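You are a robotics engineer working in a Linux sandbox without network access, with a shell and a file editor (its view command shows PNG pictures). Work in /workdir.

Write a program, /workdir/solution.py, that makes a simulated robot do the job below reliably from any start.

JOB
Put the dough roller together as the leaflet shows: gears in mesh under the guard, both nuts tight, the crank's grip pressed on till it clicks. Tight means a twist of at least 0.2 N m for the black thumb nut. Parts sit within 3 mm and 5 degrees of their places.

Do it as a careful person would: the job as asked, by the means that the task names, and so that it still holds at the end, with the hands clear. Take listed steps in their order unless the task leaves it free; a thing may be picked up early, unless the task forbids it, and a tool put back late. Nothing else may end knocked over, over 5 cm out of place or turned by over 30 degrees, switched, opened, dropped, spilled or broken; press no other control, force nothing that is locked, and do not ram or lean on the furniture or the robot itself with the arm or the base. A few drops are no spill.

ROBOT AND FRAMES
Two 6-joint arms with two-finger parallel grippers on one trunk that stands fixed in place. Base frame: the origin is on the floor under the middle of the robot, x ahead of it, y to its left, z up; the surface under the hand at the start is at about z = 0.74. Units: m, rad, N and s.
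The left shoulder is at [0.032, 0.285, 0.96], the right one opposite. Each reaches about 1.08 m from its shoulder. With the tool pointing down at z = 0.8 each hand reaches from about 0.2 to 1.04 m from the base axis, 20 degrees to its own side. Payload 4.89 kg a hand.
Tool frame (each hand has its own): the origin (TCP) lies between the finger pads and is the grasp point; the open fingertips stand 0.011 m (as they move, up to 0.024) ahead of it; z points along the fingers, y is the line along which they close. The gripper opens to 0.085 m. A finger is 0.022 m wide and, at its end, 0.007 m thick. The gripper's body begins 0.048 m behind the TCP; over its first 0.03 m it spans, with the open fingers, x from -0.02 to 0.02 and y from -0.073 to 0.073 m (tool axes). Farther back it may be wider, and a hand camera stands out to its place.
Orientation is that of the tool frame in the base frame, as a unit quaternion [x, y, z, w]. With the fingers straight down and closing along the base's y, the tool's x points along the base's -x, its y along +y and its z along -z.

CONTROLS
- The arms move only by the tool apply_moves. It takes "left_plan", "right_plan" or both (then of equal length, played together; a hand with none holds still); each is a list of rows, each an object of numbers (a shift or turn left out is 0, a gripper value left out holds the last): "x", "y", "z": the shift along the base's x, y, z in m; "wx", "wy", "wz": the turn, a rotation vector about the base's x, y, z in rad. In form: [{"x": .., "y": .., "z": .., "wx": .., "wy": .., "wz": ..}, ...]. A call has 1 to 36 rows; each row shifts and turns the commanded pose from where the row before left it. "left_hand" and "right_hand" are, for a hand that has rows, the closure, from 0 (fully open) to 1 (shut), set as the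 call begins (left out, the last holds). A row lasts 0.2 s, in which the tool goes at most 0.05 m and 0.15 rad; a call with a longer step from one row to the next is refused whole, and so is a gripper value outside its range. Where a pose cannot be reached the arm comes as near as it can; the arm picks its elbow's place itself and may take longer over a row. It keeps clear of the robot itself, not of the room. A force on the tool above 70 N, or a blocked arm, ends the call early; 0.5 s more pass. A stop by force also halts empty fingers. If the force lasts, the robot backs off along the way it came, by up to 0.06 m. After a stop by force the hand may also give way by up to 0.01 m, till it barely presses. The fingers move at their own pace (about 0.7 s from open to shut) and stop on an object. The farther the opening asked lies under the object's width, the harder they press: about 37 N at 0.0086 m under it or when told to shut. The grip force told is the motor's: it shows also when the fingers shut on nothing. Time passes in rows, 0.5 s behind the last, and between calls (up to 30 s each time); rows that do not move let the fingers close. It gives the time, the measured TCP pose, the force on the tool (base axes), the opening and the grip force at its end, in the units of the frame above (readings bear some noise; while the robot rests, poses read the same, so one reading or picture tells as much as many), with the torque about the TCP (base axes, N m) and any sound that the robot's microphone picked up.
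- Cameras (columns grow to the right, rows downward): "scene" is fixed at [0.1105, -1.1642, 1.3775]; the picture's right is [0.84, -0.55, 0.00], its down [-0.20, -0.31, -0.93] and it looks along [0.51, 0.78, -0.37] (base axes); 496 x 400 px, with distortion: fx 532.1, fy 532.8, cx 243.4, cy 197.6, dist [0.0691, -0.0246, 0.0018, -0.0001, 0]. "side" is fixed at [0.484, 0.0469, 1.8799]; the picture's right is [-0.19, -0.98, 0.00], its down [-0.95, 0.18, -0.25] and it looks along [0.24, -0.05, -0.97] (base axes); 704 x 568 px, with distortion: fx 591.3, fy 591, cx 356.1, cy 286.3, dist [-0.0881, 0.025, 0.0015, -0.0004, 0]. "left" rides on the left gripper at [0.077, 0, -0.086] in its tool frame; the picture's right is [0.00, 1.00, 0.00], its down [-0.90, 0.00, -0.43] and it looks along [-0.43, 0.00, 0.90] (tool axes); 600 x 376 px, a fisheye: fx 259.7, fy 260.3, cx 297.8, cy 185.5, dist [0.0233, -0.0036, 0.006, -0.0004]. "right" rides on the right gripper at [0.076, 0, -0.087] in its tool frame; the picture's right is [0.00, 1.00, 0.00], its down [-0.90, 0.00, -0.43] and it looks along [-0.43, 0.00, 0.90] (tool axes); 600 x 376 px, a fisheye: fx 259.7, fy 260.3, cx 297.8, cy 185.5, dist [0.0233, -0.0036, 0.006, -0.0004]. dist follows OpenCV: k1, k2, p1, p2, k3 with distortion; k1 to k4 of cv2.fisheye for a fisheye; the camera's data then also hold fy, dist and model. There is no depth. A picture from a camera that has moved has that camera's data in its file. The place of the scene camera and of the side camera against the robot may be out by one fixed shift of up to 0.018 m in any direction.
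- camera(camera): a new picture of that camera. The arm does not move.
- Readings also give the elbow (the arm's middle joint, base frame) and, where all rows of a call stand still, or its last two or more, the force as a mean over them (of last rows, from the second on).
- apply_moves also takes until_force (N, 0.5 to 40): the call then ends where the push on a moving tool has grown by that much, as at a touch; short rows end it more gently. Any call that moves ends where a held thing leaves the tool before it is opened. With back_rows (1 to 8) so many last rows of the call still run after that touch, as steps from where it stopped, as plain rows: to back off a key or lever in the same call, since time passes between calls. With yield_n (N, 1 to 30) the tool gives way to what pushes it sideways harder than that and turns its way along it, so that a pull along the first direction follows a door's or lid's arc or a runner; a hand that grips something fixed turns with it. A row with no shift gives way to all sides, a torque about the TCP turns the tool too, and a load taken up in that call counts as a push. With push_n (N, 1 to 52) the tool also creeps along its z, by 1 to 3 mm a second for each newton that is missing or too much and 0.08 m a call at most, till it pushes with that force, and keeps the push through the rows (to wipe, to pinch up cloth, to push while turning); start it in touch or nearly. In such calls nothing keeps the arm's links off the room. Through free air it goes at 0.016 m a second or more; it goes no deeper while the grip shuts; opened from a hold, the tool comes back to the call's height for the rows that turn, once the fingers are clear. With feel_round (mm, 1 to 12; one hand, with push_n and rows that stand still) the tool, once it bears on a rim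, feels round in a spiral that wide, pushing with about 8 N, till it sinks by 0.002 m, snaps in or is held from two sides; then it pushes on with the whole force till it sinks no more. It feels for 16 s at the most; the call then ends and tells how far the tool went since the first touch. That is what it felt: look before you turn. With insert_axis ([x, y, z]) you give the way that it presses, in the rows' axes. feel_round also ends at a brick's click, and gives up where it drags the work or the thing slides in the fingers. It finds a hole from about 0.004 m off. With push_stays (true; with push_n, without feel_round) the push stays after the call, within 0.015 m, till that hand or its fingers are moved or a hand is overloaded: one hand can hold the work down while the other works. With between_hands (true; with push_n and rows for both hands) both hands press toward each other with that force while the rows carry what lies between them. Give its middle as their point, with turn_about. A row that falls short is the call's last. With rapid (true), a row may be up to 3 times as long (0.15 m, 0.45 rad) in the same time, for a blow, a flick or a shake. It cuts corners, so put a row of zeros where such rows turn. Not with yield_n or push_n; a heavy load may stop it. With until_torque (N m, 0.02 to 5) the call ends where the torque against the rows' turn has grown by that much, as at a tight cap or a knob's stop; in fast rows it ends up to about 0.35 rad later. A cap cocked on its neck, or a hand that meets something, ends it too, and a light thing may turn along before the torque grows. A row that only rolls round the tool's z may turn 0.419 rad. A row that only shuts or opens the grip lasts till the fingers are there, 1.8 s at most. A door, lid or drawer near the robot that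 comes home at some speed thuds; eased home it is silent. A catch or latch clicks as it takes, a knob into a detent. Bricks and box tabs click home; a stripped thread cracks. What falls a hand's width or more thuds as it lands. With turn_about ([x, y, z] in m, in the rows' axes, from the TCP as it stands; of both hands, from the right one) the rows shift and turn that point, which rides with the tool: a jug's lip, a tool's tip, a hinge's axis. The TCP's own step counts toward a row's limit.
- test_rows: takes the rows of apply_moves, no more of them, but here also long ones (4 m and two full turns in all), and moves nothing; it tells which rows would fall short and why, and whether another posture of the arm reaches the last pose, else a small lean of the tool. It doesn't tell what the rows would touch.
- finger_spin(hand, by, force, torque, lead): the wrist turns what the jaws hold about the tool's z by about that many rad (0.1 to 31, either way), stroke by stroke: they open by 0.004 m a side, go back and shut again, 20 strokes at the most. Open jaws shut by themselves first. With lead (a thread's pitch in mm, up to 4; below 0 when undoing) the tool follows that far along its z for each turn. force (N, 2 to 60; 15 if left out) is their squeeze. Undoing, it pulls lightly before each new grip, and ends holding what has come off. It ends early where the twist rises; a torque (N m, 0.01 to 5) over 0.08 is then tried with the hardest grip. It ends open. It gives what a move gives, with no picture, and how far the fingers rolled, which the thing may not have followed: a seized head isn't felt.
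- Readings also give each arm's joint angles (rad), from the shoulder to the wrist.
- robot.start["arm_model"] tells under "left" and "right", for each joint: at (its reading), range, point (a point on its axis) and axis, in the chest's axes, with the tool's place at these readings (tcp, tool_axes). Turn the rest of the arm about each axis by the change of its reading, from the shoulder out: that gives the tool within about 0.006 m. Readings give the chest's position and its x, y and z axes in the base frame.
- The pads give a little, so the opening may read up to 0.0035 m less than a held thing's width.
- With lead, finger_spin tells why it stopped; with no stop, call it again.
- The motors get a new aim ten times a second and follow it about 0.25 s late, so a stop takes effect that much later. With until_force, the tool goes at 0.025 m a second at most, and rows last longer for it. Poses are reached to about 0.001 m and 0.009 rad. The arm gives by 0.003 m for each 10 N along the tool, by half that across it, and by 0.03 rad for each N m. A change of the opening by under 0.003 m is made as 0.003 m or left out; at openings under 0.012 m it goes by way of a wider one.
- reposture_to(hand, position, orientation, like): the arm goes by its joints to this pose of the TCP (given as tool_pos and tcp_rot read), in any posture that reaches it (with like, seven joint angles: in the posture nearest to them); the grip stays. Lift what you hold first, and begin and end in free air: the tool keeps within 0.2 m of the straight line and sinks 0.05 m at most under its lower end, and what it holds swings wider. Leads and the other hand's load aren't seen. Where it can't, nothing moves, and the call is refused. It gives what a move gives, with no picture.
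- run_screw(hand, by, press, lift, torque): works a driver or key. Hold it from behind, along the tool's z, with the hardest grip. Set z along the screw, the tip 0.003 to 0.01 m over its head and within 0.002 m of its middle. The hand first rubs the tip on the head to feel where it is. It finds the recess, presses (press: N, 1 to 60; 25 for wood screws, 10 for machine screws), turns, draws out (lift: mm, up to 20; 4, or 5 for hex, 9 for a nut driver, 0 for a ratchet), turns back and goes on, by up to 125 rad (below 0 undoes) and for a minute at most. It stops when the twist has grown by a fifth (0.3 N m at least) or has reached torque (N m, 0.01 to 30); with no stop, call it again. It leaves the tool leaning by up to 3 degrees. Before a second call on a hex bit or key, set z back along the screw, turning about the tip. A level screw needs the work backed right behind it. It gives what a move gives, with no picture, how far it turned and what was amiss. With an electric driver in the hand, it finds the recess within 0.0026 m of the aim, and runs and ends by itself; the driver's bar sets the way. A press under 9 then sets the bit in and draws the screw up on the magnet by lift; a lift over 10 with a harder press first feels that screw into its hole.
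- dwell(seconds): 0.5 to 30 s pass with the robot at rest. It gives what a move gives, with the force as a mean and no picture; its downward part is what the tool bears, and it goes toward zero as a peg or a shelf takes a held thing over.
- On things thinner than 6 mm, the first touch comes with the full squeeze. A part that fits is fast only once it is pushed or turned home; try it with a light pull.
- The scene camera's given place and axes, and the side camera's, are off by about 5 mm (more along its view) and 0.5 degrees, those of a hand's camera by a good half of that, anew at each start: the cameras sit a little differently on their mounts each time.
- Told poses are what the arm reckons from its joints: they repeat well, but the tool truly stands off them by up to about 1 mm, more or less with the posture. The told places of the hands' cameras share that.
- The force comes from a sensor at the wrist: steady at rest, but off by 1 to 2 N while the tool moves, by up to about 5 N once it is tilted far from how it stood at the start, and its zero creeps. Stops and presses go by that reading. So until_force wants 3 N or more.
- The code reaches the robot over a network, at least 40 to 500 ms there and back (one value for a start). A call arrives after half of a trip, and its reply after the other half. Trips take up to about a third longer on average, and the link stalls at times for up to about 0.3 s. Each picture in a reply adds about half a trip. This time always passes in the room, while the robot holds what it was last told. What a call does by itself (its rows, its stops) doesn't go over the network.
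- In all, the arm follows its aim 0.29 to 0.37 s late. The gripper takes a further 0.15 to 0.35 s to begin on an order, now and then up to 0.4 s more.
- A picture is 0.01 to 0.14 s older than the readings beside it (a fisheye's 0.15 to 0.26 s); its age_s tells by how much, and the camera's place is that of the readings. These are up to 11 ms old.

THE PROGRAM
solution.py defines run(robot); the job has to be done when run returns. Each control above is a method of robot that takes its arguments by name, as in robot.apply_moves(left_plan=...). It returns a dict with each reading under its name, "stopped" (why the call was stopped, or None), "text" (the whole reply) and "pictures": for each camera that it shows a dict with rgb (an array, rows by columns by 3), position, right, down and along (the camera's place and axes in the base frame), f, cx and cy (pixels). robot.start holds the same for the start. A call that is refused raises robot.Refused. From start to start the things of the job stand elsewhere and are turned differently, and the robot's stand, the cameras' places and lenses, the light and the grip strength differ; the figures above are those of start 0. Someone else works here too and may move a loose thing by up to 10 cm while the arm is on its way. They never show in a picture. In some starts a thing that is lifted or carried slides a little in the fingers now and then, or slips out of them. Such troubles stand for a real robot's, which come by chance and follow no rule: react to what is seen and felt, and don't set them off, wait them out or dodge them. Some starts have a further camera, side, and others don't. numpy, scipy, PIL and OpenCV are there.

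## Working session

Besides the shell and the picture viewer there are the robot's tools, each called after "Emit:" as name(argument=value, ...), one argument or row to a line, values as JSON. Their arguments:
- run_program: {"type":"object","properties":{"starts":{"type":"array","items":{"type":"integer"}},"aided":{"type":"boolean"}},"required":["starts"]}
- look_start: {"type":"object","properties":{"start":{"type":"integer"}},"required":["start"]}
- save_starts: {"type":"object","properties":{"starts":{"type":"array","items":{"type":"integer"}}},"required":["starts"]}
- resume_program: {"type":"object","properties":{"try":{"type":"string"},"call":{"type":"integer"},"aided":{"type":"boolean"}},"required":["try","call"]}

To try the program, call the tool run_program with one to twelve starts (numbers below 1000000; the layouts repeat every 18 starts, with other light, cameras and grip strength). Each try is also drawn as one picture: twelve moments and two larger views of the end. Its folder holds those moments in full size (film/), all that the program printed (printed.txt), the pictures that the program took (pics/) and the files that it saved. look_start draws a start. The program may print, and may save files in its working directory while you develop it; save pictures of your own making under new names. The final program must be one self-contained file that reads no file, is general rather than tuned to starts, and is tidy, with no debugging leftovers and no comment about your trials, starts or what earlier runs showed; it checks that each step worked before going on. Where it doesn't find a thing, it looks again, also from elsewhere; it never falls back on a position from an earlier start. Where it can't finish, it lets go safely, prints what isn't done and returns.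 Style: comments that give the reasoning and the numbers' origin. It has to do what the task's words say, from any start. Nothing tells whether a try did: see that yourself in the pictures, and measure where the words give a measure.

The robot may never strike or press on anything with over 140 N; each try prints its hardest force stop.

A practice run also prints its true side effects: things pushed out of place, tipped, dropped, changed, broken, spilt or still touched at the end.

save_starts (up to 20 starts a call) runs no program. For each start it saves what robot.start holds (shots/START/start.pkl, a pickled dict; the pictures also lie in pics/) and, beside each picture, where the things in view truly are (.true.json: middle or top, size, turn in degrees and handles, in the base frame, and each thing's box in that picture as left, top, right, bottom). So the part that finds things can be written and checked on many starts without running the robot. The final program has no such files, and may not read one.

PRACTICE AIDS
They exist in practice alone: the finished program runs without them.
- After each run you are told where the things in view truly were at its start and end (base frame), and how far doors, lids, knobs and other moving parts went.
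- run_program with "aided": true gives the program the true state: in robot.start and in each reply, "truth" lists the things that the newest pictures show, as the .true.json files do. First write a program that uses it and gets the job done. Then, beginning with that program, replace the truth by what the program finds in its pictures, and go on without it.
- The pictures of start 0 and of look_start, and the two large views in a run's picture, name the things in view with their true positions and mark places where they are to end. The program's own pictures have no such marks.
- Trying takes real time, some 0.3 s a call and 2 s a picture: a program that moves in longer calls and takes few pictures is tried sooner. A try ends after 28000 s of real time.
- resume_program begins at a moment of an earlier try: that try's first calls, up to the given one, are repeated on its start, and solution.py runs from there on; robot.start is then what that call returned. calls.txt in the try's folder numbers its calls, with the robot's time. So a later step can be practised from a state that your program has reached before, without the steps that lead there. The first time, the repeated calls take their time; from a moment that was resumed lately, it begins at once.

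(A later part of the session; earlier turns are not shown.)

```bash
cd /workdir && wc -l src/* && cat dev/build.sh && ls runs | tail -30
```

```text
   103 src/a_base.py
   148 src/b_shape.py
    32 src/c_grip.py
   197 src/d_view.py
   131 src/e_parts.py
   132 src/f_kinds.py
   171 src/g_kin.py
    94 src/h_arms.py
   219 src/i_find.py
   100 src/j_world.py
   164 src/k_mover.py
   105 src/l_plan.py
   249 src/m_eyes.py
   158 src/n_hands.py
   120 src/o_places.py
   171 src/p_site.py
   285 src/q_job.py
  2579 total
#!/bin/sh
# build.sh            final program;  build.sh -d [state.pkl] [more files]   with the harness
cd /workdir
if [ "$1" = "-d" ]; then shift; cat src/*.py dev/debug.py > solution.py
  case "$1" in *.pkl) echo "RESUME = '$(realpath $1)'" >> solution.py; shift;; esac
  for f in "$@"; do cat $f >> solution.py; done
else cat src/*.py "$@" | grep -v "#DBG" > solution.py; fi
python3 -m py_compile solution.py && rm -rf __pycache__
005_start4
005_start5
005_start6
005_start7
005_start8
006_start5
007_start13
007_start3
007_start5
007_start7
008_start13
008_start3
008_start5
008_start7
009_start1
009_start7
010_start7
011_start7
012_start7
013_start7
014_start7
015_start7
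016_start7
017_start19
017_start2
017_start3
017_start5
017_start6
017_start8
018_start8
```

```bash
cd /workdir && cat src/a_base* src/g_kin* src/h_arms*
```

```text
"""Puts the dough roller together in the order of its leaflet.

The hands' cameras do all the seeing. A survey finds the parts by their outlines and colours, and
pictures of the frame from many sides measure how each camera sits on its hand. From then on each
part is measured just before it is taken, and again in the hand, in one picture with the place it
goes to, so that the errors of arm and camera cancel. Every fit is felt going in and looked at
afterwards; a part that was moved, slid or fell is looked for anew and taken again.
"""

import contextlib
import functools
import itertools

import cv2
import numpy as np
from scipy import ndimage
from scipy.spatial import ConvexHull
from scipy.spatial.transform import Rotation

MM = 0.001
EX, EY, EZ = np.eye(3)
HANDS = ("left", "right")
OTHER = {"left": "right", "right": "left"}
# The height of the table's top, from the robot's description.
FLOOR = 0.74


class Setback(Exception):
    """A step went wrong in a way that a fresh look and another attempt may mend."""


# ---------------------------------------------------------------------------------------------
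# Poses: 4 x 4 matrices, in metres. Where it says so, a function takes stacks of them as well.
# ---------------------------------------------------------------------------------------------

def unit(v):
    v = np.asarray(v, float)
    return v / (np.linalg.norm(v, axis=-1, keepdims=True) + 1e-12)


def pose(rotation=None, position=(0, 0, 0)):
    T = np.eye(4)
    if rotation is not None:
        T[:3, :3] = rotation
    T[:3, 3] = position
    return T


def shift(x=0.0, y=0.0, z=0.0):
    return pose(None, (x, y, z))


def turn(axis, degrees):
    return pose(cv2.Rodrigues(np.radians(degrees) * np.asarray(axis, float))[0])


def inverse(T):
    return pose(T[:3, :3].T, -T[:3, :3].T @ T[:3, 3])


def apply(T, points):
    return np.asarray(points, float) @ T[:3, :3].T + T[:3, 3]


def moved(T, by):
    """T, or a stack, shifted in the outer axes."""
    T = T.copy()
    T[..., :3, 3] += by
    return T


def twisted(T, twist):
    """T shifted by twist[:3] and turned about its own origin by twist[3:], in the outer axes."""
    return pose(cv2.Rodrigues(np.array(twist[3:], float))[0] @ T[:3, :3], T[:3, 3] + twist[:3])


def twist_between(A, B):
    return np.r_[B[:3, 3] - A[:3, 3], Rotation.from_matrix(B[:3, :3] @ A[:3, :3].T).as_rotvec()]


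def gap_between(A, B):
    """Distance (m) and angle (degrees) between two poses."""
    twist = twist_between(A, B)
    return np.linalg.norm(twist[:3]), np.degrees(np.linalg.norm(twist[3:]))


def line_between(A, B, step, swing=0.14):
    """Evenly spaced poses after A up to B, at most step (m) and swing (rad) apart."""
    twist = twist_between(A, B)
    count = int(max(np.linalg.norm(twist[:3]) / step, np.linalg.norm(twist[3:]) / swing)) + 1
    return [twisted(A, twist * (k + 1) / count) for k in range(count)]


def axes_from(z, y):
    """The rotation with this z axis whose y axis lies nearest to the given one."""
    z = unit(z)
    x = unit(np.cross(y, z))
    return np.stack([x, np.cross(z, x), z], 1)


def levelled(T):
    """T turned by the least angle that makes its z axis point straight up."""
    return twisted(T, np.r_[0, 0, 0, np.cross(T[:3, 2], EZ)])


# ---------------------------------------------------------------------------------------------
# The arms' geometry, and what they would hit. These functions take stacks of poses or joints.
# ---------------------------------------------------------------------------------------------

# Link lengths and the right arm's base as robot.start["arm_model"] gives them. The left arm is
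# the right one's mirror image. Joints are counted without the dummy third reading.
UPPER_ARM, FOREARM, WRIST_SIDE, WRIST_DROP, HAND_LENGTH = 0.425, 0.392, 0.134, 0.100, 0.242
ARM_BASE = np.array([0.06, -0.42, 0.96])
MIRROR = {"left": np.diag([1.0, -1, 1, 1]), "right": np.eye(4)}
# Inside the true ranges by a margin, and clear of the straight elbow and the straight wrist,
# where small tool moves take large joint moves.
JOINT_LOW = np.array([-1.6, -1.4, 0.2, -1.05, 0.3, -2.98])
JOINT_HIGH = np.array([1.9, 1.8, 2.75, 4.6, np.pi - 0.3, 2.98])
# The hand camera's nominal place: 76 mm to the side, 86 mm back, pitched by 25.5 degrees.
CAMERA_ON_TOOL = shift(0.076, 0, -0.086) @ turn(EY, -25.5) @ turn(EZ, 90)
FULL_OPENING = 0.085
DOWN = turn(EY, 180)


def dot(a, b):
    return (a * b).sum(-1, keepdims=True)


def arm_plane(heading):
    """The level directions along and across the plane in which the arm folds."""
    return np.cos(heading) * EX + np.sin(heading) * EY, np.cos(heading) * EY - np.sin(heading) * EX


def arm_points(hand, q):
    """The tool's pose, and the shoulder, elbow and wrist points of the links' centre lines."""
    heading, shoulder, fold, wrist_pitch, bend, roll = np.split(np.asarray(q), 6, -1)
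    out, side = arm_plane(heading)
    pitch = shoulder + fold - wrist_pitch
    elbow = ARM_BASE + UPPER_ARM * (np.sin(shoulder) * out + np.cos(shoulder) * EZ)
    wrist = elbow + FOREARM * (np.sin(shoulder + fold) * out + np.cos(shoulder + fold) * EZ)
    drop, below = np.cos(pitch) * out - np.sin(pitch) * EZ, -np.sin(pitch) * out - np.cos(pitch) * EZ
    centre = wrist + WRIST_SIDE * side + WRIST_DROP * drop
    z = np.cos(bend) * side + np.sin(bend) * below
    across = np.sin(bend) * side - np.cos(bend) * below
    x, y = np.sin(roll) * across - np.cos(roll) * drop, np.cos(roll) * across + np.sin(roll) * drop
    tool = np.zeros((*heading.shape[:-1], 4, 4))
    tool[..., :3, :], tool[..., 3, 3] = np.stack([x, y, z, centre + HAND_LENGTH * z], -1), 1
    points = np.stack([ARM_BASE + 0.138 * side, elbow + 0.138 * side, elbow, wrist, wrist - 0.02 * side,
                       wrist + WRIST_SIDE * side - 0.02 * drop, centre], -2)
    return MIRROR[hand] @ tool @ MIRROR[hand], apply(MIRROR[hand], points)


def tool_at(hand, q):
    return arm_points(hand, q)[0]


def joints_for(hand, tool):
    """The joints that put the tool there, elbow up and wrist as at the start; NaN if too far."""
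    T = MIRROR[hand] @ tool @ MIRROR[hand]
    x, z = T[..., :3, 0], T[..., :3, 2]
    centre = T[..., :3, 3] - HAND_LENGTH * z - ARM_BASE
    with np.errstate(invalid="ignore"):
        span = np.hypot(centre[..., :1], centre[..., 1:2])
        heading = np.arctan2(centre[..., 1:2], centre[..., :1]) - np.arcsin(WRIST_SIDE / span)
        out, side = arm_plane(heading)
        pitch = np.arctan2(-dot(z, out), -z[..., 2:])
        drop, below = np.cos(pitch) * out - np.sin(pitch) * EZ, -np.sin(pitch) * out - np.cos(pitch) * EZ
        wrist = centre - WRIST_DROP * drop
        r, h = dot(wrist, out), wrist[..., 2:]
        fold = np.arccos((r * r + h * h - UPPER_ARM ** 2 - FOREARM ** 2) / (2 * UPPER_ARM * FOREARM))
    shoulder = np.arctan2(r, h) - np.arctan2(FOREARM * np.sin(fold), UPPER_ARM + FOREARM * np.cos(fold))
    bend = np.arccos(np.clip(dot(z, side), -1, 1))
    roll = np.arctan2(dot(x, np.sin(bend) * side - np.cos(bend) * below), -dot(x, drop))
    return np.concatenate([heading, shoulder, fold, shoulder + fold - pitch, bend, roll], -1)


def strain(q):
    """0 for a comfortable posture, growing toward the joints' limits, infinite beyond them."""
    room = np.nan_to_num(np.minimum(q - JOINT_LOW, JOINT_HIGH - q), nan=-1.0)
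    return np.where(room.min(-1) > 0, (np.maximum(0, 1 - room / 0.4) ** 2).sum(-1), np.inf)


@functools.lru_cache
def hand_spheres(opening):
    """Last wrist link, camera, the box opposite it and the gripper as spheres (x, y, z, radius) in the tool frame."""
    inner, tip = opening / MM / 2, finger_lead(opening) / MM
    rows = [(0, 0, z, 42) for z in range(-115, -250, -30)]
    rows += [(82, 0, -98, 26), (58, 0, -118, 15), (0, 0, -80, 20)]
    rows += [(-44, y, z, 15) for y in (-8, 8) for z in (-100, -118)]
    for s in (1, -1):
        rows += [(x, s * (inner + 3.7), z, 3.7) for x in (-7.3, 0, 7.3)
                 for z in np.linspace(tip - 33.8, tip - 3.7, 5)]
        rows += [(x, s * (inner + y), tip - 0.5, 0.5) for x in (-10.5, 10.5) for y in (0.5, 6.5)]
        rows += [(0, s * (inner + 9), tip - back, 6) for back in (25, 35)]
        rows += [(x, s * (inner + y), tip - back, 7.5) for x in (-6.5, 6.5) for y, back in ((16, 46), (25.5, 51))]
        rows += [(x, s * (13 + t * (inner - 5.5)), -77.5 + t * (tip + 33), 6.5)
                 for x in (-13, 0, 13) for t in np.linspace(0, 1, 5)]
        rows += [(0, s * (55 + inner / 6), -64 - inner * 0.56, 14), (0, s * 35, -85, 20),
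                 (0, s * (40 + inner * 0.6), -55 - inner * 0.2, 13)]
    return np.array(rows, float) * MM


def placed(T, spheres):
    centres = spheres[:, :3] @ np.swapaxes(T[..., :3, :3], -1, -2) + T[..., None, :3, 3]
    return np.concatenate([centres, np.broadcast_to(spheres[:, 3:], (*centres.shape[:-1], 1))], -1)


def link_spheres(points):
    """The arm's links as spheres, a few mm stouter than they look in the pictures."""
    links = [(0, 1, 0.065, 7), (2, 3, 0.05, 9), (4, 5, 0.046, 4), (5, 6, 0.046, 4)]
    centres = np.concatenate([np.linspace(points[..., a, :], points[..., b, :], count, axis=-2)
                              for a, b, _, count in links], -2)
    radii = np.concatenate([np.full((count, 1), radius) for _, _, radius, count in links])
    return np.concatenate([centres, np.broadcast_to(radii, (*centres.shape[:-1], 1))], -1)


def stout_spheres(hand, q):
    """A whole arm with its open hand, without the fingers' fine detail."""
    tool, points = arm_points(hand, q)
    return np.concatenate([link_spheres(points), placed(tool, STOUT_HAND)], -2)


def sphere_gap(a, b):
    apart = np.linalg.norm(a[..., :, None, :3] - b[..., None, :, :3], axis=-1)
    return (apart - a[..., :, None, 3] - b[..., None, :, 3]).min()


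STOUT_HAND = np.r_[[row for row in hand_spheres(0.05) if row[3] > 0.012], [(0, 0, -0.015, 0.04)]]


class Obstacles:
    """The table's plane, the boxes round the solids of (shape, pose) items, and the robot itself."""

    # The robot keeps clear of itself and would stop short of a pose that comes nearer than this.
    ARM_GAP = 0.02
    # Its bench and its trunk, as large as test_rows makes them out to be.
    BODY = Shape([box(-300, 170, -600, 600, 0, 810), box(-250, 150, -90, 90, 810, 1500)], step=500)
    # Clearances are told up to this much.
    RANGE = 0.06

    def __init__(self, floor, items, other_arm=None):
        self.floor, self.other_arm = floor, other_arm
        frames, halves = [], []
        for shape, T in [*items, (self.BODY, np.eye(4))]:
            frames += [T @ shift(*middle) for middle, _ in shape.boxes]
            halves += [half for _, half in shape.boxes]
        frames, self.halves = np.array(frames, np.float32), np.array(halves, np.float32)
        self.axes, self.middles = frames[:, :3, :3], frames[:, :3, 3]
        self.extents = np.einsum("bij,bj->bi", np.abs(self.axes), self.halves)

    def clearance(self, spheres, floor=None):
        spheres = spheres.reshape(-1, 4).astype(np.float32)
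        centres, radii = spheres[:, :3], spheres[:, 3]
        gap = min(self.RANGE, (centres[:, 2] - radii).min() - (self.floor if floor is None else floor))
        low, high = (centres - radii[:, None]).min(0), (centres + radii[:, None]).max(0)
        near = ((self.middles + self.extents > low - gap) & (self.middles - self.extents < high + gap)).all(1)
        if gap > 0 and near.any():
            axes = self.axes[near]
            offsets = centres @ np.concatenate(axes, 1) - np.einsum("bi,bij->bj", self.middles[near], axes).ravel()
            squares = np.maximum(np.abs(offsets) - self.halves[near].ravel(), 0) ** 2
            distances = np.sqrt((squares[:, 0::3] + squares[:, 1::3] + squares[:, 2::3]).min(1))
            gap = min(gap, (distances - radii).min())
        return gap

    def arm_clearance(self, hand, q):
        """The same for the links, which also have to spare the other arm and their own hand."""
        if not np.isfinite(strain(q)).all():
            return -1.0
        tool, points = arm_points(hand, q)
        links, stout = link_spheres(points), placed(tool, STOUT_HAND)
        gap = min(self.clearance(links), sphere_gap(links[..., :12, :], stout) - self.ARM_GAP)
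        if self.other_arm is not None:
            gap = min(gap, sphere_gap(np.concatenate([links, stout], -2), self.other_arm) - self.ARM_GAP)
        return gap


# ---------------------------------------------------------------------------------------------
# Talking to the robot
# ---------------------------------------------------------------------------------------------

class Arms:
    """Moves the hands through absolute poses, and keeps the latest readings."""

    ROWS_PER_CALL = 36

    def __init__(self, robot):
        self.robot, self.reading = robot, robot.start
        self.aim = {hand: self.tool(hand) for hand in HANDS}
        self.sounds = []
        # How each camera sits on its hand as told (a mean, as single readings are rounded),
        # and the correction to that, which calibrate() measures.
        self.told_mounts = {hand: [] for hand in HANDS}
        self.mounts = {hand: np.eye(4) for hand in HANDS}

    def tool(self, hand):
        return pose(Rotation.from_quat(self.reading[hand + "_tcp_rot"]).as_matrix(), self.reading[hand + "_tool_pos"])

    def joints(self, hand):
        q = joints_for(hand, self.tool(hand))
        return q if np.isfinite(q).all() else np.delete(self.reading[hand + "_joint angles"], 2)

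    def opening(self, hand):
        return self.reading[hand + "_grip_width"]

    def force(self, hand):
        return np.array(self.reading[hand + "_wrist_force"])

    def call(self, control, hands, **arguments):
        """Runs a control that moves these hands; tells why it stopped, or None."""
        try:
            self.reading = getattr(self.robot, control)(**arguments)
        except self.robot.Refused as refusal:
            raise Setback(f"the robot refused: {refusal}") from refusal
        if self.reading.get("heard"):
            self.sounds.append(str(self.reading["heard"]))
        for hand in hands:
            # A stop, and any control that steers by itself, leaves the aim at the measured pose.
            if self.reading["stopped"] or control != "apply_moves":
                self.aim[hand] = self.tool(hand)
        return self.reading["stopped"]

    def follow(self, paths, rest=2, **options):
        """Plays a list of poses for each hand, then rests so many rows, as the arm runs late."""
        paths = {hand: [*path, *[path[-1]] * rest] for hand, path in paths.items()}
        for first in range(0, max(map(len, paths.values())), self.ROWS_PER_CALL):
            plans, ends = {}, {}
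            for hand, path in paths.items():
                part = [self.aim[hand], *path[first:first + self.ROWS_PER_CALL]]
                plans[hand + "_plan"] = [dict(zip(("x", "y", "z", "wx", "wy", "wz"), map(float, twist_between(a, b))))
                                         for a, b in zip(part, part[1:])]
                ends[hand] = part[-1]
            stopped = self.call("apply_moves", paths, **plans, **options)
            if stopped:
                return stopped
            self.aim.update(ends)
        return None

    def slide(self, hand, goal, step=0.025, **options):
        return self.follow({hand: line_between(self.aim[hand], goal, step)}, **options)

    def settle(self, hand, goal, lever=0.0):
        """Reaches goal as exactly as the arm can, for a point that far ahead of the TCP.

        The arm ignores errors under 1 mm and 0.009 rad, but follows a larger step well. So the
        goal is approached from just beyond those bounds, and what is still missing is added."""
        aside = goal @ shift(z=-3 * MM) @ turn(EZ, 1.5)
        for _ in range(3):
            stopped = self.follow({hand: [*line_between(self.aim[hand], aside, 0.02), goal]})
            if stopped:
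                return stopped
            miss = twist_between(goal, self.tool(hand))
            if np.linalg.norm(miss[:3] + np.cross(miss[3:], lever * goal[:3, 2])) < 0.45 * MM:
                break
            self.aim[hand] = self.tool(hand)
        return None

    def open_to(self, hand, width):
        """Sets the opening, and waits for the fingers, which may begin up to 0.75 s late."""
        if abs(width - self.opening(hand)) > 3 * MM:
            closure = float(np.clip(1 - width / FULL_OPENING, 0, 1))
            self.follow({hand: [self.aim[hand]]}, rest=4, **{hand + "_hand": closure})

    def look(self, hand, known):
        picture = self.robot.camera(camera=hand)["pictures"][hand]
        view = View(hand, picture, self.mounts, opening=self.opening(hand), known=known)
        self.told_mounts[hand].append(twist_between(CAMERA_ON_TOOL, inverse(self.tool(hand)) @ view.told))
        view.tool = view.told @ inverse(twisted(CAMERA_ON_TOOL, np.median(self.told_mounts[hand], 0)))
        return view
```

```bash
cd /workdir && cat src/b_shape* src/c_grip* src/d_view*
```

```text
# ---------------------------------------------------------------------------------------------
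# Shapes: unions of convex solids. They are given in mm and kept in metres.
# ---------------------------------------------------------------------------------------------

def along_axis(u, v, w, axis):
    """Points from section coordinates (u, v) and a run w along the axis 'x', 'y' or 'z'."""
    u, v, w = np.broadcast_arrays(u, v, w)
    return np.stack({"x": (w, u, v), "y": (u, w, v), "z": (u, v, w)}[axis], -1) * MM


class Solid:
    """A convex body with its straight edges, its round edges and, if turned, its mantle."""

    def __init__(self, corners, lines=(), rings=(), mantle=None):
        self.corners, self.lines, self.rings, self.mantle = corners, lines, rings, mantle
        planes = ConvexHull(corners).equations
        self.planes = planes[np.unique(planes.round(5) + 0.0, axis=0, return_index=True)[1]]


def prism(section, start, end, axis="z"):
    u, v = np.array(section, float).T
    low, high = along_axis(u, v, start, axis), along_axis(u, v, end, axis)
    before, after = unit(low - np.roll(low, 1, 0)), unit(np.roll(low, -1, 0) - low)
    sharp = (before * after).sum(1) < 0.8
    lines = [*zip(low, np.roll(low, 1, 0)), *zip(high, np.roll(high, 1, 0)),
             *zip(low[sharp], high[sharp])]
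    return Solid(np.r_[low, high], lines)


def box(x0, x1, y0, y1, z0, z1):
    return prism([(x0, y0), (x1, y0), (x1, y1), (x0, y1)], z0, z1)


def rounded(x0, x1, y0, y1, radius):
    corners = [(x1 - radius, y1 - radius), (x0 + radius, y1 - radius),
               (x0 + radius, y0 + radius), (x1 - radius, y0 + radius)]
    return [(x + radius * np.cos(a), y + radius * np.sin(a))
            for k, (x, y) in enumerate(corners) for a in np.radians(90 * k + np.arange(4) * 30)]


def ring(radius, at, centre=(0, 0), axis="z"):
    return along_axis(*centre, at, axis), np.eye(3)["xyz".index(axis)], radius * MM


def lathe(profile, centre=(0, 0), axis="z", creases=(0, -1)):
    """A convex turned body from (run, radius) pairs; creases tells which of them show as edges."""
    run, radius = np.array(profile, float).T
    angle = np.arange(12)[:, None] * np.pi / 6
    corners = along_axis(centre[0] + radius * np.cos(angle), centre[1] + radius * np.sin(angle),
                         run, axis).reshape(-1, 3)
    rings = [ring(r, w, centre, axis) for w, r in profile]
    return Solid(corners, (), [rings[k] for k in creases], rings)


def stack_planes(solids):
    """All planes as one array (solid, face, 4), padded with planes that hold everything."""
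    planes = np.zeros((len(solids), max(len(s.planes) for s in solids), 4))
    planes[..., 3] = -10.0
    for row, solid in zip(planes, solids):
        row[:len(solid.planes)] = solid.planes
    return planes


class Shape:
    """Solids, plus sample points on the edges and mantles that a camera can make out."""

    def __init__(self, solids, holes=(), step=2.0):
        self.solids, self.planes = solids, stack_planes(solids)
        self.corners = np.concatenate([s.corners for s in solids])
        self.low, self.high = self.corners.min(0), self.corners.max(0)
        self.middle = (self.low + self.high) / 2
        self.radius = np.linalg.norm(self.corners - self.middle, axis=1).max()
        self.boxes = [((s.corners.min(0) + s.corners.max(0)) / 2, np.ptp(s.corners, axis=0) / 2) for s in solids]
        self.step = step * MM
        self._sample_edges(holes)
        self._sample_mantles()

    def _spread(self, length):
        count = max(1, int(length / self.step + 0.4))
        return (np.arange(count)[:, None] + 0.5) / count

    def _ring_samples(self, centre, axis, radius):
        u, v = np.roll(axis, 1), np.roll(axis, 2)
        angle = 2 * np.pi * self._spread(max(2 * np.pi * radius, 12 * self.step))
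        return np.c_[centre + radius * (np.cos(angle) * u + np.sin(angle) * v),
                     np.cos(angle) * v - np.sin(angle) * u]

    def _sample_edges(self, holes):
        straight = [np.zeros((0, 6))]
        for a, b in (line for s in self.solids for line in s.lines):
            points = a + (b - a) * self._spread(np.linalg.norm(b - a))
            straight.append(np.c_[points, np.tile(unit(b - a), (len(points), 1))])
        straight = np.concatenate(straight)
        # An edge that lies in a flat face of the union, or inside it, does not show.
        u = unit(np.cross(straight[:, 3:], (0.31, 0.52, 0.8)))
        v = np.cross(straight[:, 3:], u)
        filled = sum(self.distance(straight[:, :3] + 0.2 * MM * (np.cos(a) * u + np.sin(a) * v)) < 0
                     for a in np.arange(16) * np.pi / 8)
        rings = [r for s in self.solids for r in s.rings] + list(holes)
        self.edges = np.concatenate([straight[(filled != 8) & (filled < 14)]]
                                    + [self._ring_samples(*r) for r in rings])

    def _sample_mantles(self):
        rows = [np.zeros((0, 8))]
        for mantle in (s.mantle for s in self.solids if s.mantle):
            for (a, axis, ra), (b, _, rb) in zip(mantle, mantle[1:]):
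                run = (b - a) @ axis
                t = self._spread(abs(run))
                rows.append(np.c_[a + (b - a) * t, np.tile(axis, (len(t), 1)), ra + (rb - ra) * t,
                                  np.full(len(t), (rb - ra) / run)])
        self.mantles = np.concatenate(rows)

    def distance(self, points):
        """Distance to the nearest face plane: exact before a face, too small beside a corner."""
        flat = self.planes.reshape(-1, 4)
        heights = (flat[:, :3] @ points.T + flat[:, 3:]).reshape(*self.planes.shape[:2], -1)
        return heights.max(1).min(0)

    def outline(self, eye):
        """Points and tangents of all edges, and of the mantles' outlines as seen from eye."""
        centre, axis, radius, slope = np.split(self.mantles, [3, 6, 7], 1)
        run = ((eye - centre) * axis).sum(1, keepdims=True)
        across = eye - centre - run * axis
        cosine = (radius + slope * run) / (np.linalg.norm(across, axis=1, keepdims=True) + 1e-9)
        real = np.abs(cosine[:, 0]) < 0.98
        u = unit(across)
        v = np.cross(axis, u) * np.sqrt(np.maximum(0, 1 - cosine ** 2))
        rows = [np.c_[centre + radius * out, unit(axis + slope * out)][real]
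                for out in (cosine * u + v, cosine * u - v)]
        return np.split(np.concatenate([self.edges] + rows), 2, 1)

    def hides(self, eye, points, grow=-0.15 * MM):
        """Whether the line from eye to each point passes through the shape, grown by so much."""
        hidden = np.zeros(len(points), bool)
        sight = points - eye
        nearest = np.clip(sight @ (self.middle - eye) / (sight ** 2).sum(1), 0, 1)
        close = np.linalg.norm(eye + nearest[:, None] * sight - self.middle, axis=1) < self.radius + 0.005
        if close.any():
            flat = self.planes.reshape(-1, 4).astype(np.float32)
            rate = flat[:, :3] @ sight[close].T.astype(np.float32) + np.float32(1e-12)
            meet = -(flat[:, :3] @ eye + flat[:, 3] - grow).astype(np.float32)[:, None] / rate
            size = (*self.planes.shape[:2], -1)
            enter = np.where(rate < 0, meet, 0).reshape(size).max(1)
            leave = np.where(rate > 0, meet, 1).reshape(size).min(1)
            hidden[close] = (np.maximum(enter, 0) < np.minimum(leave, 1)).any(0)
        return hidden


def finger_lead(opening):
    """How far the fingertips stand ahead of the TCP. The fingers swing on 57.5 mm links, which
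    gives the 11 mm (open) to 24 mm (nearly shut) of the robot's description."""
    return (np.sqrt(57.5 ** 2 - (opening / MM / 2 - 5.5) ** 2) - 33.0) * MM


def link(a, b, radius, half_width):
    a, b = np.array(a, float), np.array(b, float)
    run = unit(b - a) * radius
    side = np.array([-run[1], run[0]])
    return prism([a - run + side, b + run + side, b + run - side, a - run - side], -half_width, half_width, "x")


_GRIPPERS = {}


def gripper_shape(opening):
    """The gripper in its tool frame, as it hides things from its own camera."""
    key = int(round(opening / (0.5 * MM)))
    if key not in _GRIPPERS:
        inner, tip = key / 4, finger_lead(key * 0.5 * MM) / MM
        solids = [box(-30, 30, -38, 38, -140, -66)]
        for s in (1, -1):
            solids += [box(-11, 11, s * inner, s * (inner + 7.5), tip - 37.5, tip),
                       link((s * (inner + 8), tip - 24), (s * (inner + 8), tip - 44), 6, 8),
                       link((s * (inner + 8), tip - 44), (s * (inner + 25.5), tip - 51), 6.5, 14),
                       link((s * 13, -77.5), (s * (inner + 7.5), tip - 44.5), 6, 19.5),
                       link((s * (55 + inner / 6), -64 - inner * 0.56), (s * (inner + 25.5), tip - 51), 6, 14)]
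        _GRIPPERS[key] = Shape(solids, step=6)
    return _GRIPPERS[key]


# ---------------------------------------------------------------------------------------------
# Pictures, and fitting shapes to their edges
# ---------------------------------------------------------------------------------------------

class View:
    """One picture. Its camera is the told one, corrected by the mount that was measured for it."""

    def __init__(self, name, picture, mounts, tool=None, opening=None, known=()):
        """known holds the (shape, pose) items that are known to stand on the table."""
        self.name, self.mounts, self.tool, self.opening, self.known = name, mounts, tool, opening, known
        self.rgb = np.asarray(picture["rgb"])
        axes = np.stack([picture[k] for k in ("right", "down", "along")], 1)
        self.told = pose(Rotation.from_matrix(axes).as_matrix(), picture["position"])
        self.focal = np.array([picture["f"], picture.get("fy", picture["f"])])
        self.centre = np.array([picture["cx"], picture["cy"]])
        self.dist = np.r_[picture.get("dist", ()), np.zeros(5)]
        self.fisheye = picture.get("model") == "fisheye"
        self.slack = np.eye(4)
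        self.smooth = cv2.GaussianBlur(self.rgb.astype(np.float32), (0, 0), 0.7)
        self._colours = {}

    def open_pixels(self):
        """1 where the picture shows the room, 0 where it shows the own hand or the lens's rim."""
        rows, columns = np.indices(self.rgb.shape[:2])
        mask = self.inside(np.dstack([columns, rows])).astype(np.uint8)
        for solid in gripper_shape(self.opening).solids:
            outline = cv2.convexHull(self.project(apply(self.tool, solid.corners)).astype(np.int32))
            cv2.fillConvexPoly(mask, outline, 0)
        return cv2.erode(mask, np.ones((11, 11)))

    def table_colour(self):
        """The commonest of the bright, warm colours below the camera: that of the table's top."""
        x, y = np.meshgrid(*[np.linspace(-0.8, 0.8, 40)] * 2)
        eye, rays = self.camera[:3, 3], np.c_[x.ravel(), y.ravel(), -np.ones(x.size)] + 0.5 * self.camera[:3, 2]
        points = eye + rays * (FLOOR - eye[2]) / rays[:, 2:]
        bare = self.free(points, self.known)
        pixels = self.project(points[bare] if bare.sum() > 30 else points)[None]
        colours = self.sample(self.smooth, pixels)[self.sample(self.open_pixels, pixels, cv2.INTER_NEAREST) > 0]
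        light = colours[:, 1]
        colours = colours[light >= 0.72 * np.percentile(light, 85)]
        warmth = (colours[:, 0] + 8) / (colours[:, 2] + 8)
        return np.median(colours[warmth >= np.percentile(warmth, 85) - 0.1], 0)

    @property
    def worth(self):
        """A picture in which the table is blown out shows little of the pale parts."""
        return 1 - 0.8 * ramp(self.table_colour[1], 235, 253)

    def colour(self, name):
        if name not in self._colours:
            self._colours[name] = (255 * colour_match(name, self.smooth, self.table_colour)).astype(np.uint8)
        return self._colours[name]

    @property
    def camera(self):
        return self.told @ self.mounts[self.name] @ self.slack

    def project(self, points):
        x, y, z = np.moveaxis(apply(inverse(self.camera), points), -1, 0)
        k = self.dist
        if self.fisheye:
            radius = np.hypot(x, y) + 1e-12
            angle = np.arctan2(radius, z)
            a2 = np.minimum(angle, 1.4) ** 2
            scale = angle * (1 + a2 * (k[0] + a2 * (k[1] + a2 * (k[2] + a2 * k[3])))) / radius
            return np.stack([x * scale, y * scale], -1) * self.focal + self.centre
        x, y = x / np.maximum(z, 1e-3), y / np.maximum(z, 1e-3)
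        r2 = np.minimum(x * x + y * y, 1.2)
        scale = 1 + r2 * (k[0] + r2 * (k[1] + r2 * k[4]))
        return np.stack([x * scale + 2 * k[2] * x * y + k[3] * (r2 + 2 * x * x),
                         y * scale + 2 * k[3] * x * y + k[2] * (r2 + 2 * y * y)], -1) * self.focal + self.centre

    def pixels_per_metre(self, point):
        return self.focal[0] / np.linalg.norm(point - self.camera[:3, 3])

    def inside(self, pixels, margin=4):
        height, width = self.rgb.shape[:2]
        u, v = pixels[..., 0], pixels[..., 1]
        good = (u > margin) & (u < width - 1 - margin) & (v > margin) & (v < height - 1 - margin)
        if self.fisheye:  # the lens's image circle just fills the picture's width
            good &= np.linalg.norm(pixels - self.centre, axis=-1) < 0.485 * width - margin
        return good

    def sample(self, image, pixels, how=cv2.INTER_LINEAR):
        pixels = pixels.astype(np.float32)
        return cv2.remap(image, pixels[..., 0], pixels[..., 1], how, borderMode=cv2.BORDER_REPLICATE)

    def free(self, points, others):
        """Whether points show in the picture, past the own gripper and the (shape, pose) others."""
        eye = self.camera[:3, 3]
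        good = self.inside(self.project(points))
        blockers = [(shape, T, 0.3 * MM) for shape, T in others]
        if self.tool is not None:
            blockers.append((gripper_shape(self.opening), self.tool, 1.2 * MM))
        for shape, T, grow in blockers:
            back = inverse(T)
            good[good] = ~shape.hides(apply(back, eye), apply(back, points[good]), grow)
        return good

    def visible_edges(self, shape, T, others=()):
        """The shape's edge samples that show here, with their tangents, in the shape's frame."""
        eye = apply(inverse(T), self.camera[:3, 3])
        points, tangents = shape.outline(eye)
        good = np.abs((unit(points - eye) * tangents).sum(1)) < 0.96
        good[good] = self.free(apply(T, points[good]), others)
        good[good] = ~shape.hides(eye, points[good])
        return points[good], tangents[good]

    def edge_frames(self, points, tangents):
        """Pixels, edge normals, and how far each edge moves along its normal per metre of shift."""
        pixels = self.project(points[:, None] + np.r_[np.zeros((1, 3)), 1e-5 * np.eye(3)])
        rates = (pixels[:, 1:] - pixels[:, :1]) / 1e-5
        along = unit(np.einsum("nk,nkj->nj", tangents, rates))
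        normals = np.c_[-along[:, 1], along[:, 0]]
        return pixels[:, 0], normals, np.einsum("nkj,nj->nk", rates, normals)

    def find_edges(self, pixels, normals, reach):
        """The offset (px) of the likeliest edge along each normal, and its strength from 0 to 1."""
        stride = 0.5
        count = int(np.ceil((reach + 1.5) / stride))
        offsets = np.arange(-count, count + 1) * stride
        line = pixels[:, None] + offsets[:, None] * normals[:, None]
        side = 1.2 * np.c_[normals[:, 1], -normals[:, 0]][:, None]
        left, middle, right = (self.sample(self.smooth, line + s * side, cv2.INTER_CUBIC) for s in (-1, 0, 1))
        profile = (left + middle + right) / 3
        slope = np.linalg.norm(profile[:, 2:] - profile[:, :-2], axis=2)
        sideways = np.linalg.norm(right - left, axis=2)[:, 2:-2] / 2.4
        before, here, after = slope[:, :-2], slope[:, 1:-1], slope[:, 2:]
        # An edge counts where it peaks, stands out of the grain and runs the way the model's does.
        strength = here ** 2 / (here ** 2 + 6.0 ** 2 + (2.5 * sideways) ** 2) * ((here >= before) & (here > after))
        merit = strength * (here + 1e-3) ** 0.3 * np.exp(-0.5 * (offsets[2:-2] / (0.7 * reach)) ** 2)
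        pick = np.arange(len(pixels)), merit.argmax(1)
        bend = np.minimum(before[pick] - 2 * here[pick] + after[pick], -1e-6)
        fine = np.clip(0.5 * (before[pick] - after[pick]) / bend, -0.5, 0.5)
        return offsets[2:-2][pick[1]] + fine * stride, strength[pick]

    def edge_terms(self, T, edges, reach):
        """Least-squares terms of edges at pose T: base-frame points, rates, offsets and weights."""
        points = apply(T, edges[0])
        pixels, normals, rates = self.edge_frames(points, edges[1] @ T[:3, :3].T)
        return (points, rates, *self.find_edges(pixels, normals, reach))


def twist_rows(points, rates, origin):
    return np.c_[rates, np.cross(points - origin, rates)]


def robust_step(rows, offsets, strength, scale, prior, pull):
    """A step that fits the offsets, disregarding those that stay far off (Geman-McClure weights)."""
    step = np.zeros(rows.shape[1])
    for width in (2.0 * scale, 1.4 * scale, scale, scale):
        weight = strength / (1 + ((offsets - rows @ step) / width) ** 2) ** 2
        normal = (rows.T * weight) @ rows + np.diag(prior)
        step = np.linalg.solve(normal, (rows.T * weight) @ offsets + prior * pull)
    return step, normal


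def fit(shape, T, views, others, give, reaches, axes=np.eye(3), pivot=None):
    """The pose near T at which the shape's edges best match the views'.

    give holds how far T may be off along (mm) and about (degrees) the three axes, which pass
    through the shape's middle or a pivot in its frame. reaches holds how far (mm) edges are
    looked for in each round."""
    basis = np.kron(np.eye(2), axes)
    # Neighbouring samples err alike, so each counts as if it were 1.5 px off, not 0.3.
    prior = (1.5 / (np.asarray(give, float) * np.repeat([MM, np.pi / 180], 3))) ** 2
    middle = shift(*(shape.middle if pivot is None else pivot))
    start, seen_at, edges = T @ middle, None, []
    for reach in reaches:
        if seen_at is None or np.abs(apply(T, shape.corners) - apply(seen_at, shape.corners)).max() > 1.5 * MM:
            seen_at, edges = T, [(view, view.visible_edges(shape, T, others)) for view in views]
        origin, terms = (T @ middle)[:3, 3], []
        for view, samples in edges:
            if len(samples[0]):
                pixels = float(np.clip(reach * MM * view.pixels_per_metre(origin), 2, 14))
                points, rates, offsets, strength = view.edge_terms(T, samples, pixels)
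                scale = max(0.5, pixels / 3)
                terms.append(np.c_[twist_rows(points, rates, origin) @ basis, offsets, strength, 0 * offsets + scale])
        if not terms:
            break
        terms = np.concatenate(terms)
        step, _ = robust_step(terms[:, :6], *terms[:, 6:].T, prior, twist_between(T @ middle, start) @ basis)
        T = twisted(T @ middle, basis @ step) @ inverse(middle)
    return T


def edge_support(shape, T, view, others):
    """How well the picture bears out each of the shape's visible edge samples, from 0 to 1."""
    samples = view.visible_edges(shape, T, others)
    if not len(samples[0]):
        return np.zeros(0)
    _, _, offsets, strength = view.edge_terms(T, samples, 2.5)
    return strength / (1 + (offsets / 1.1) ** 4)
```

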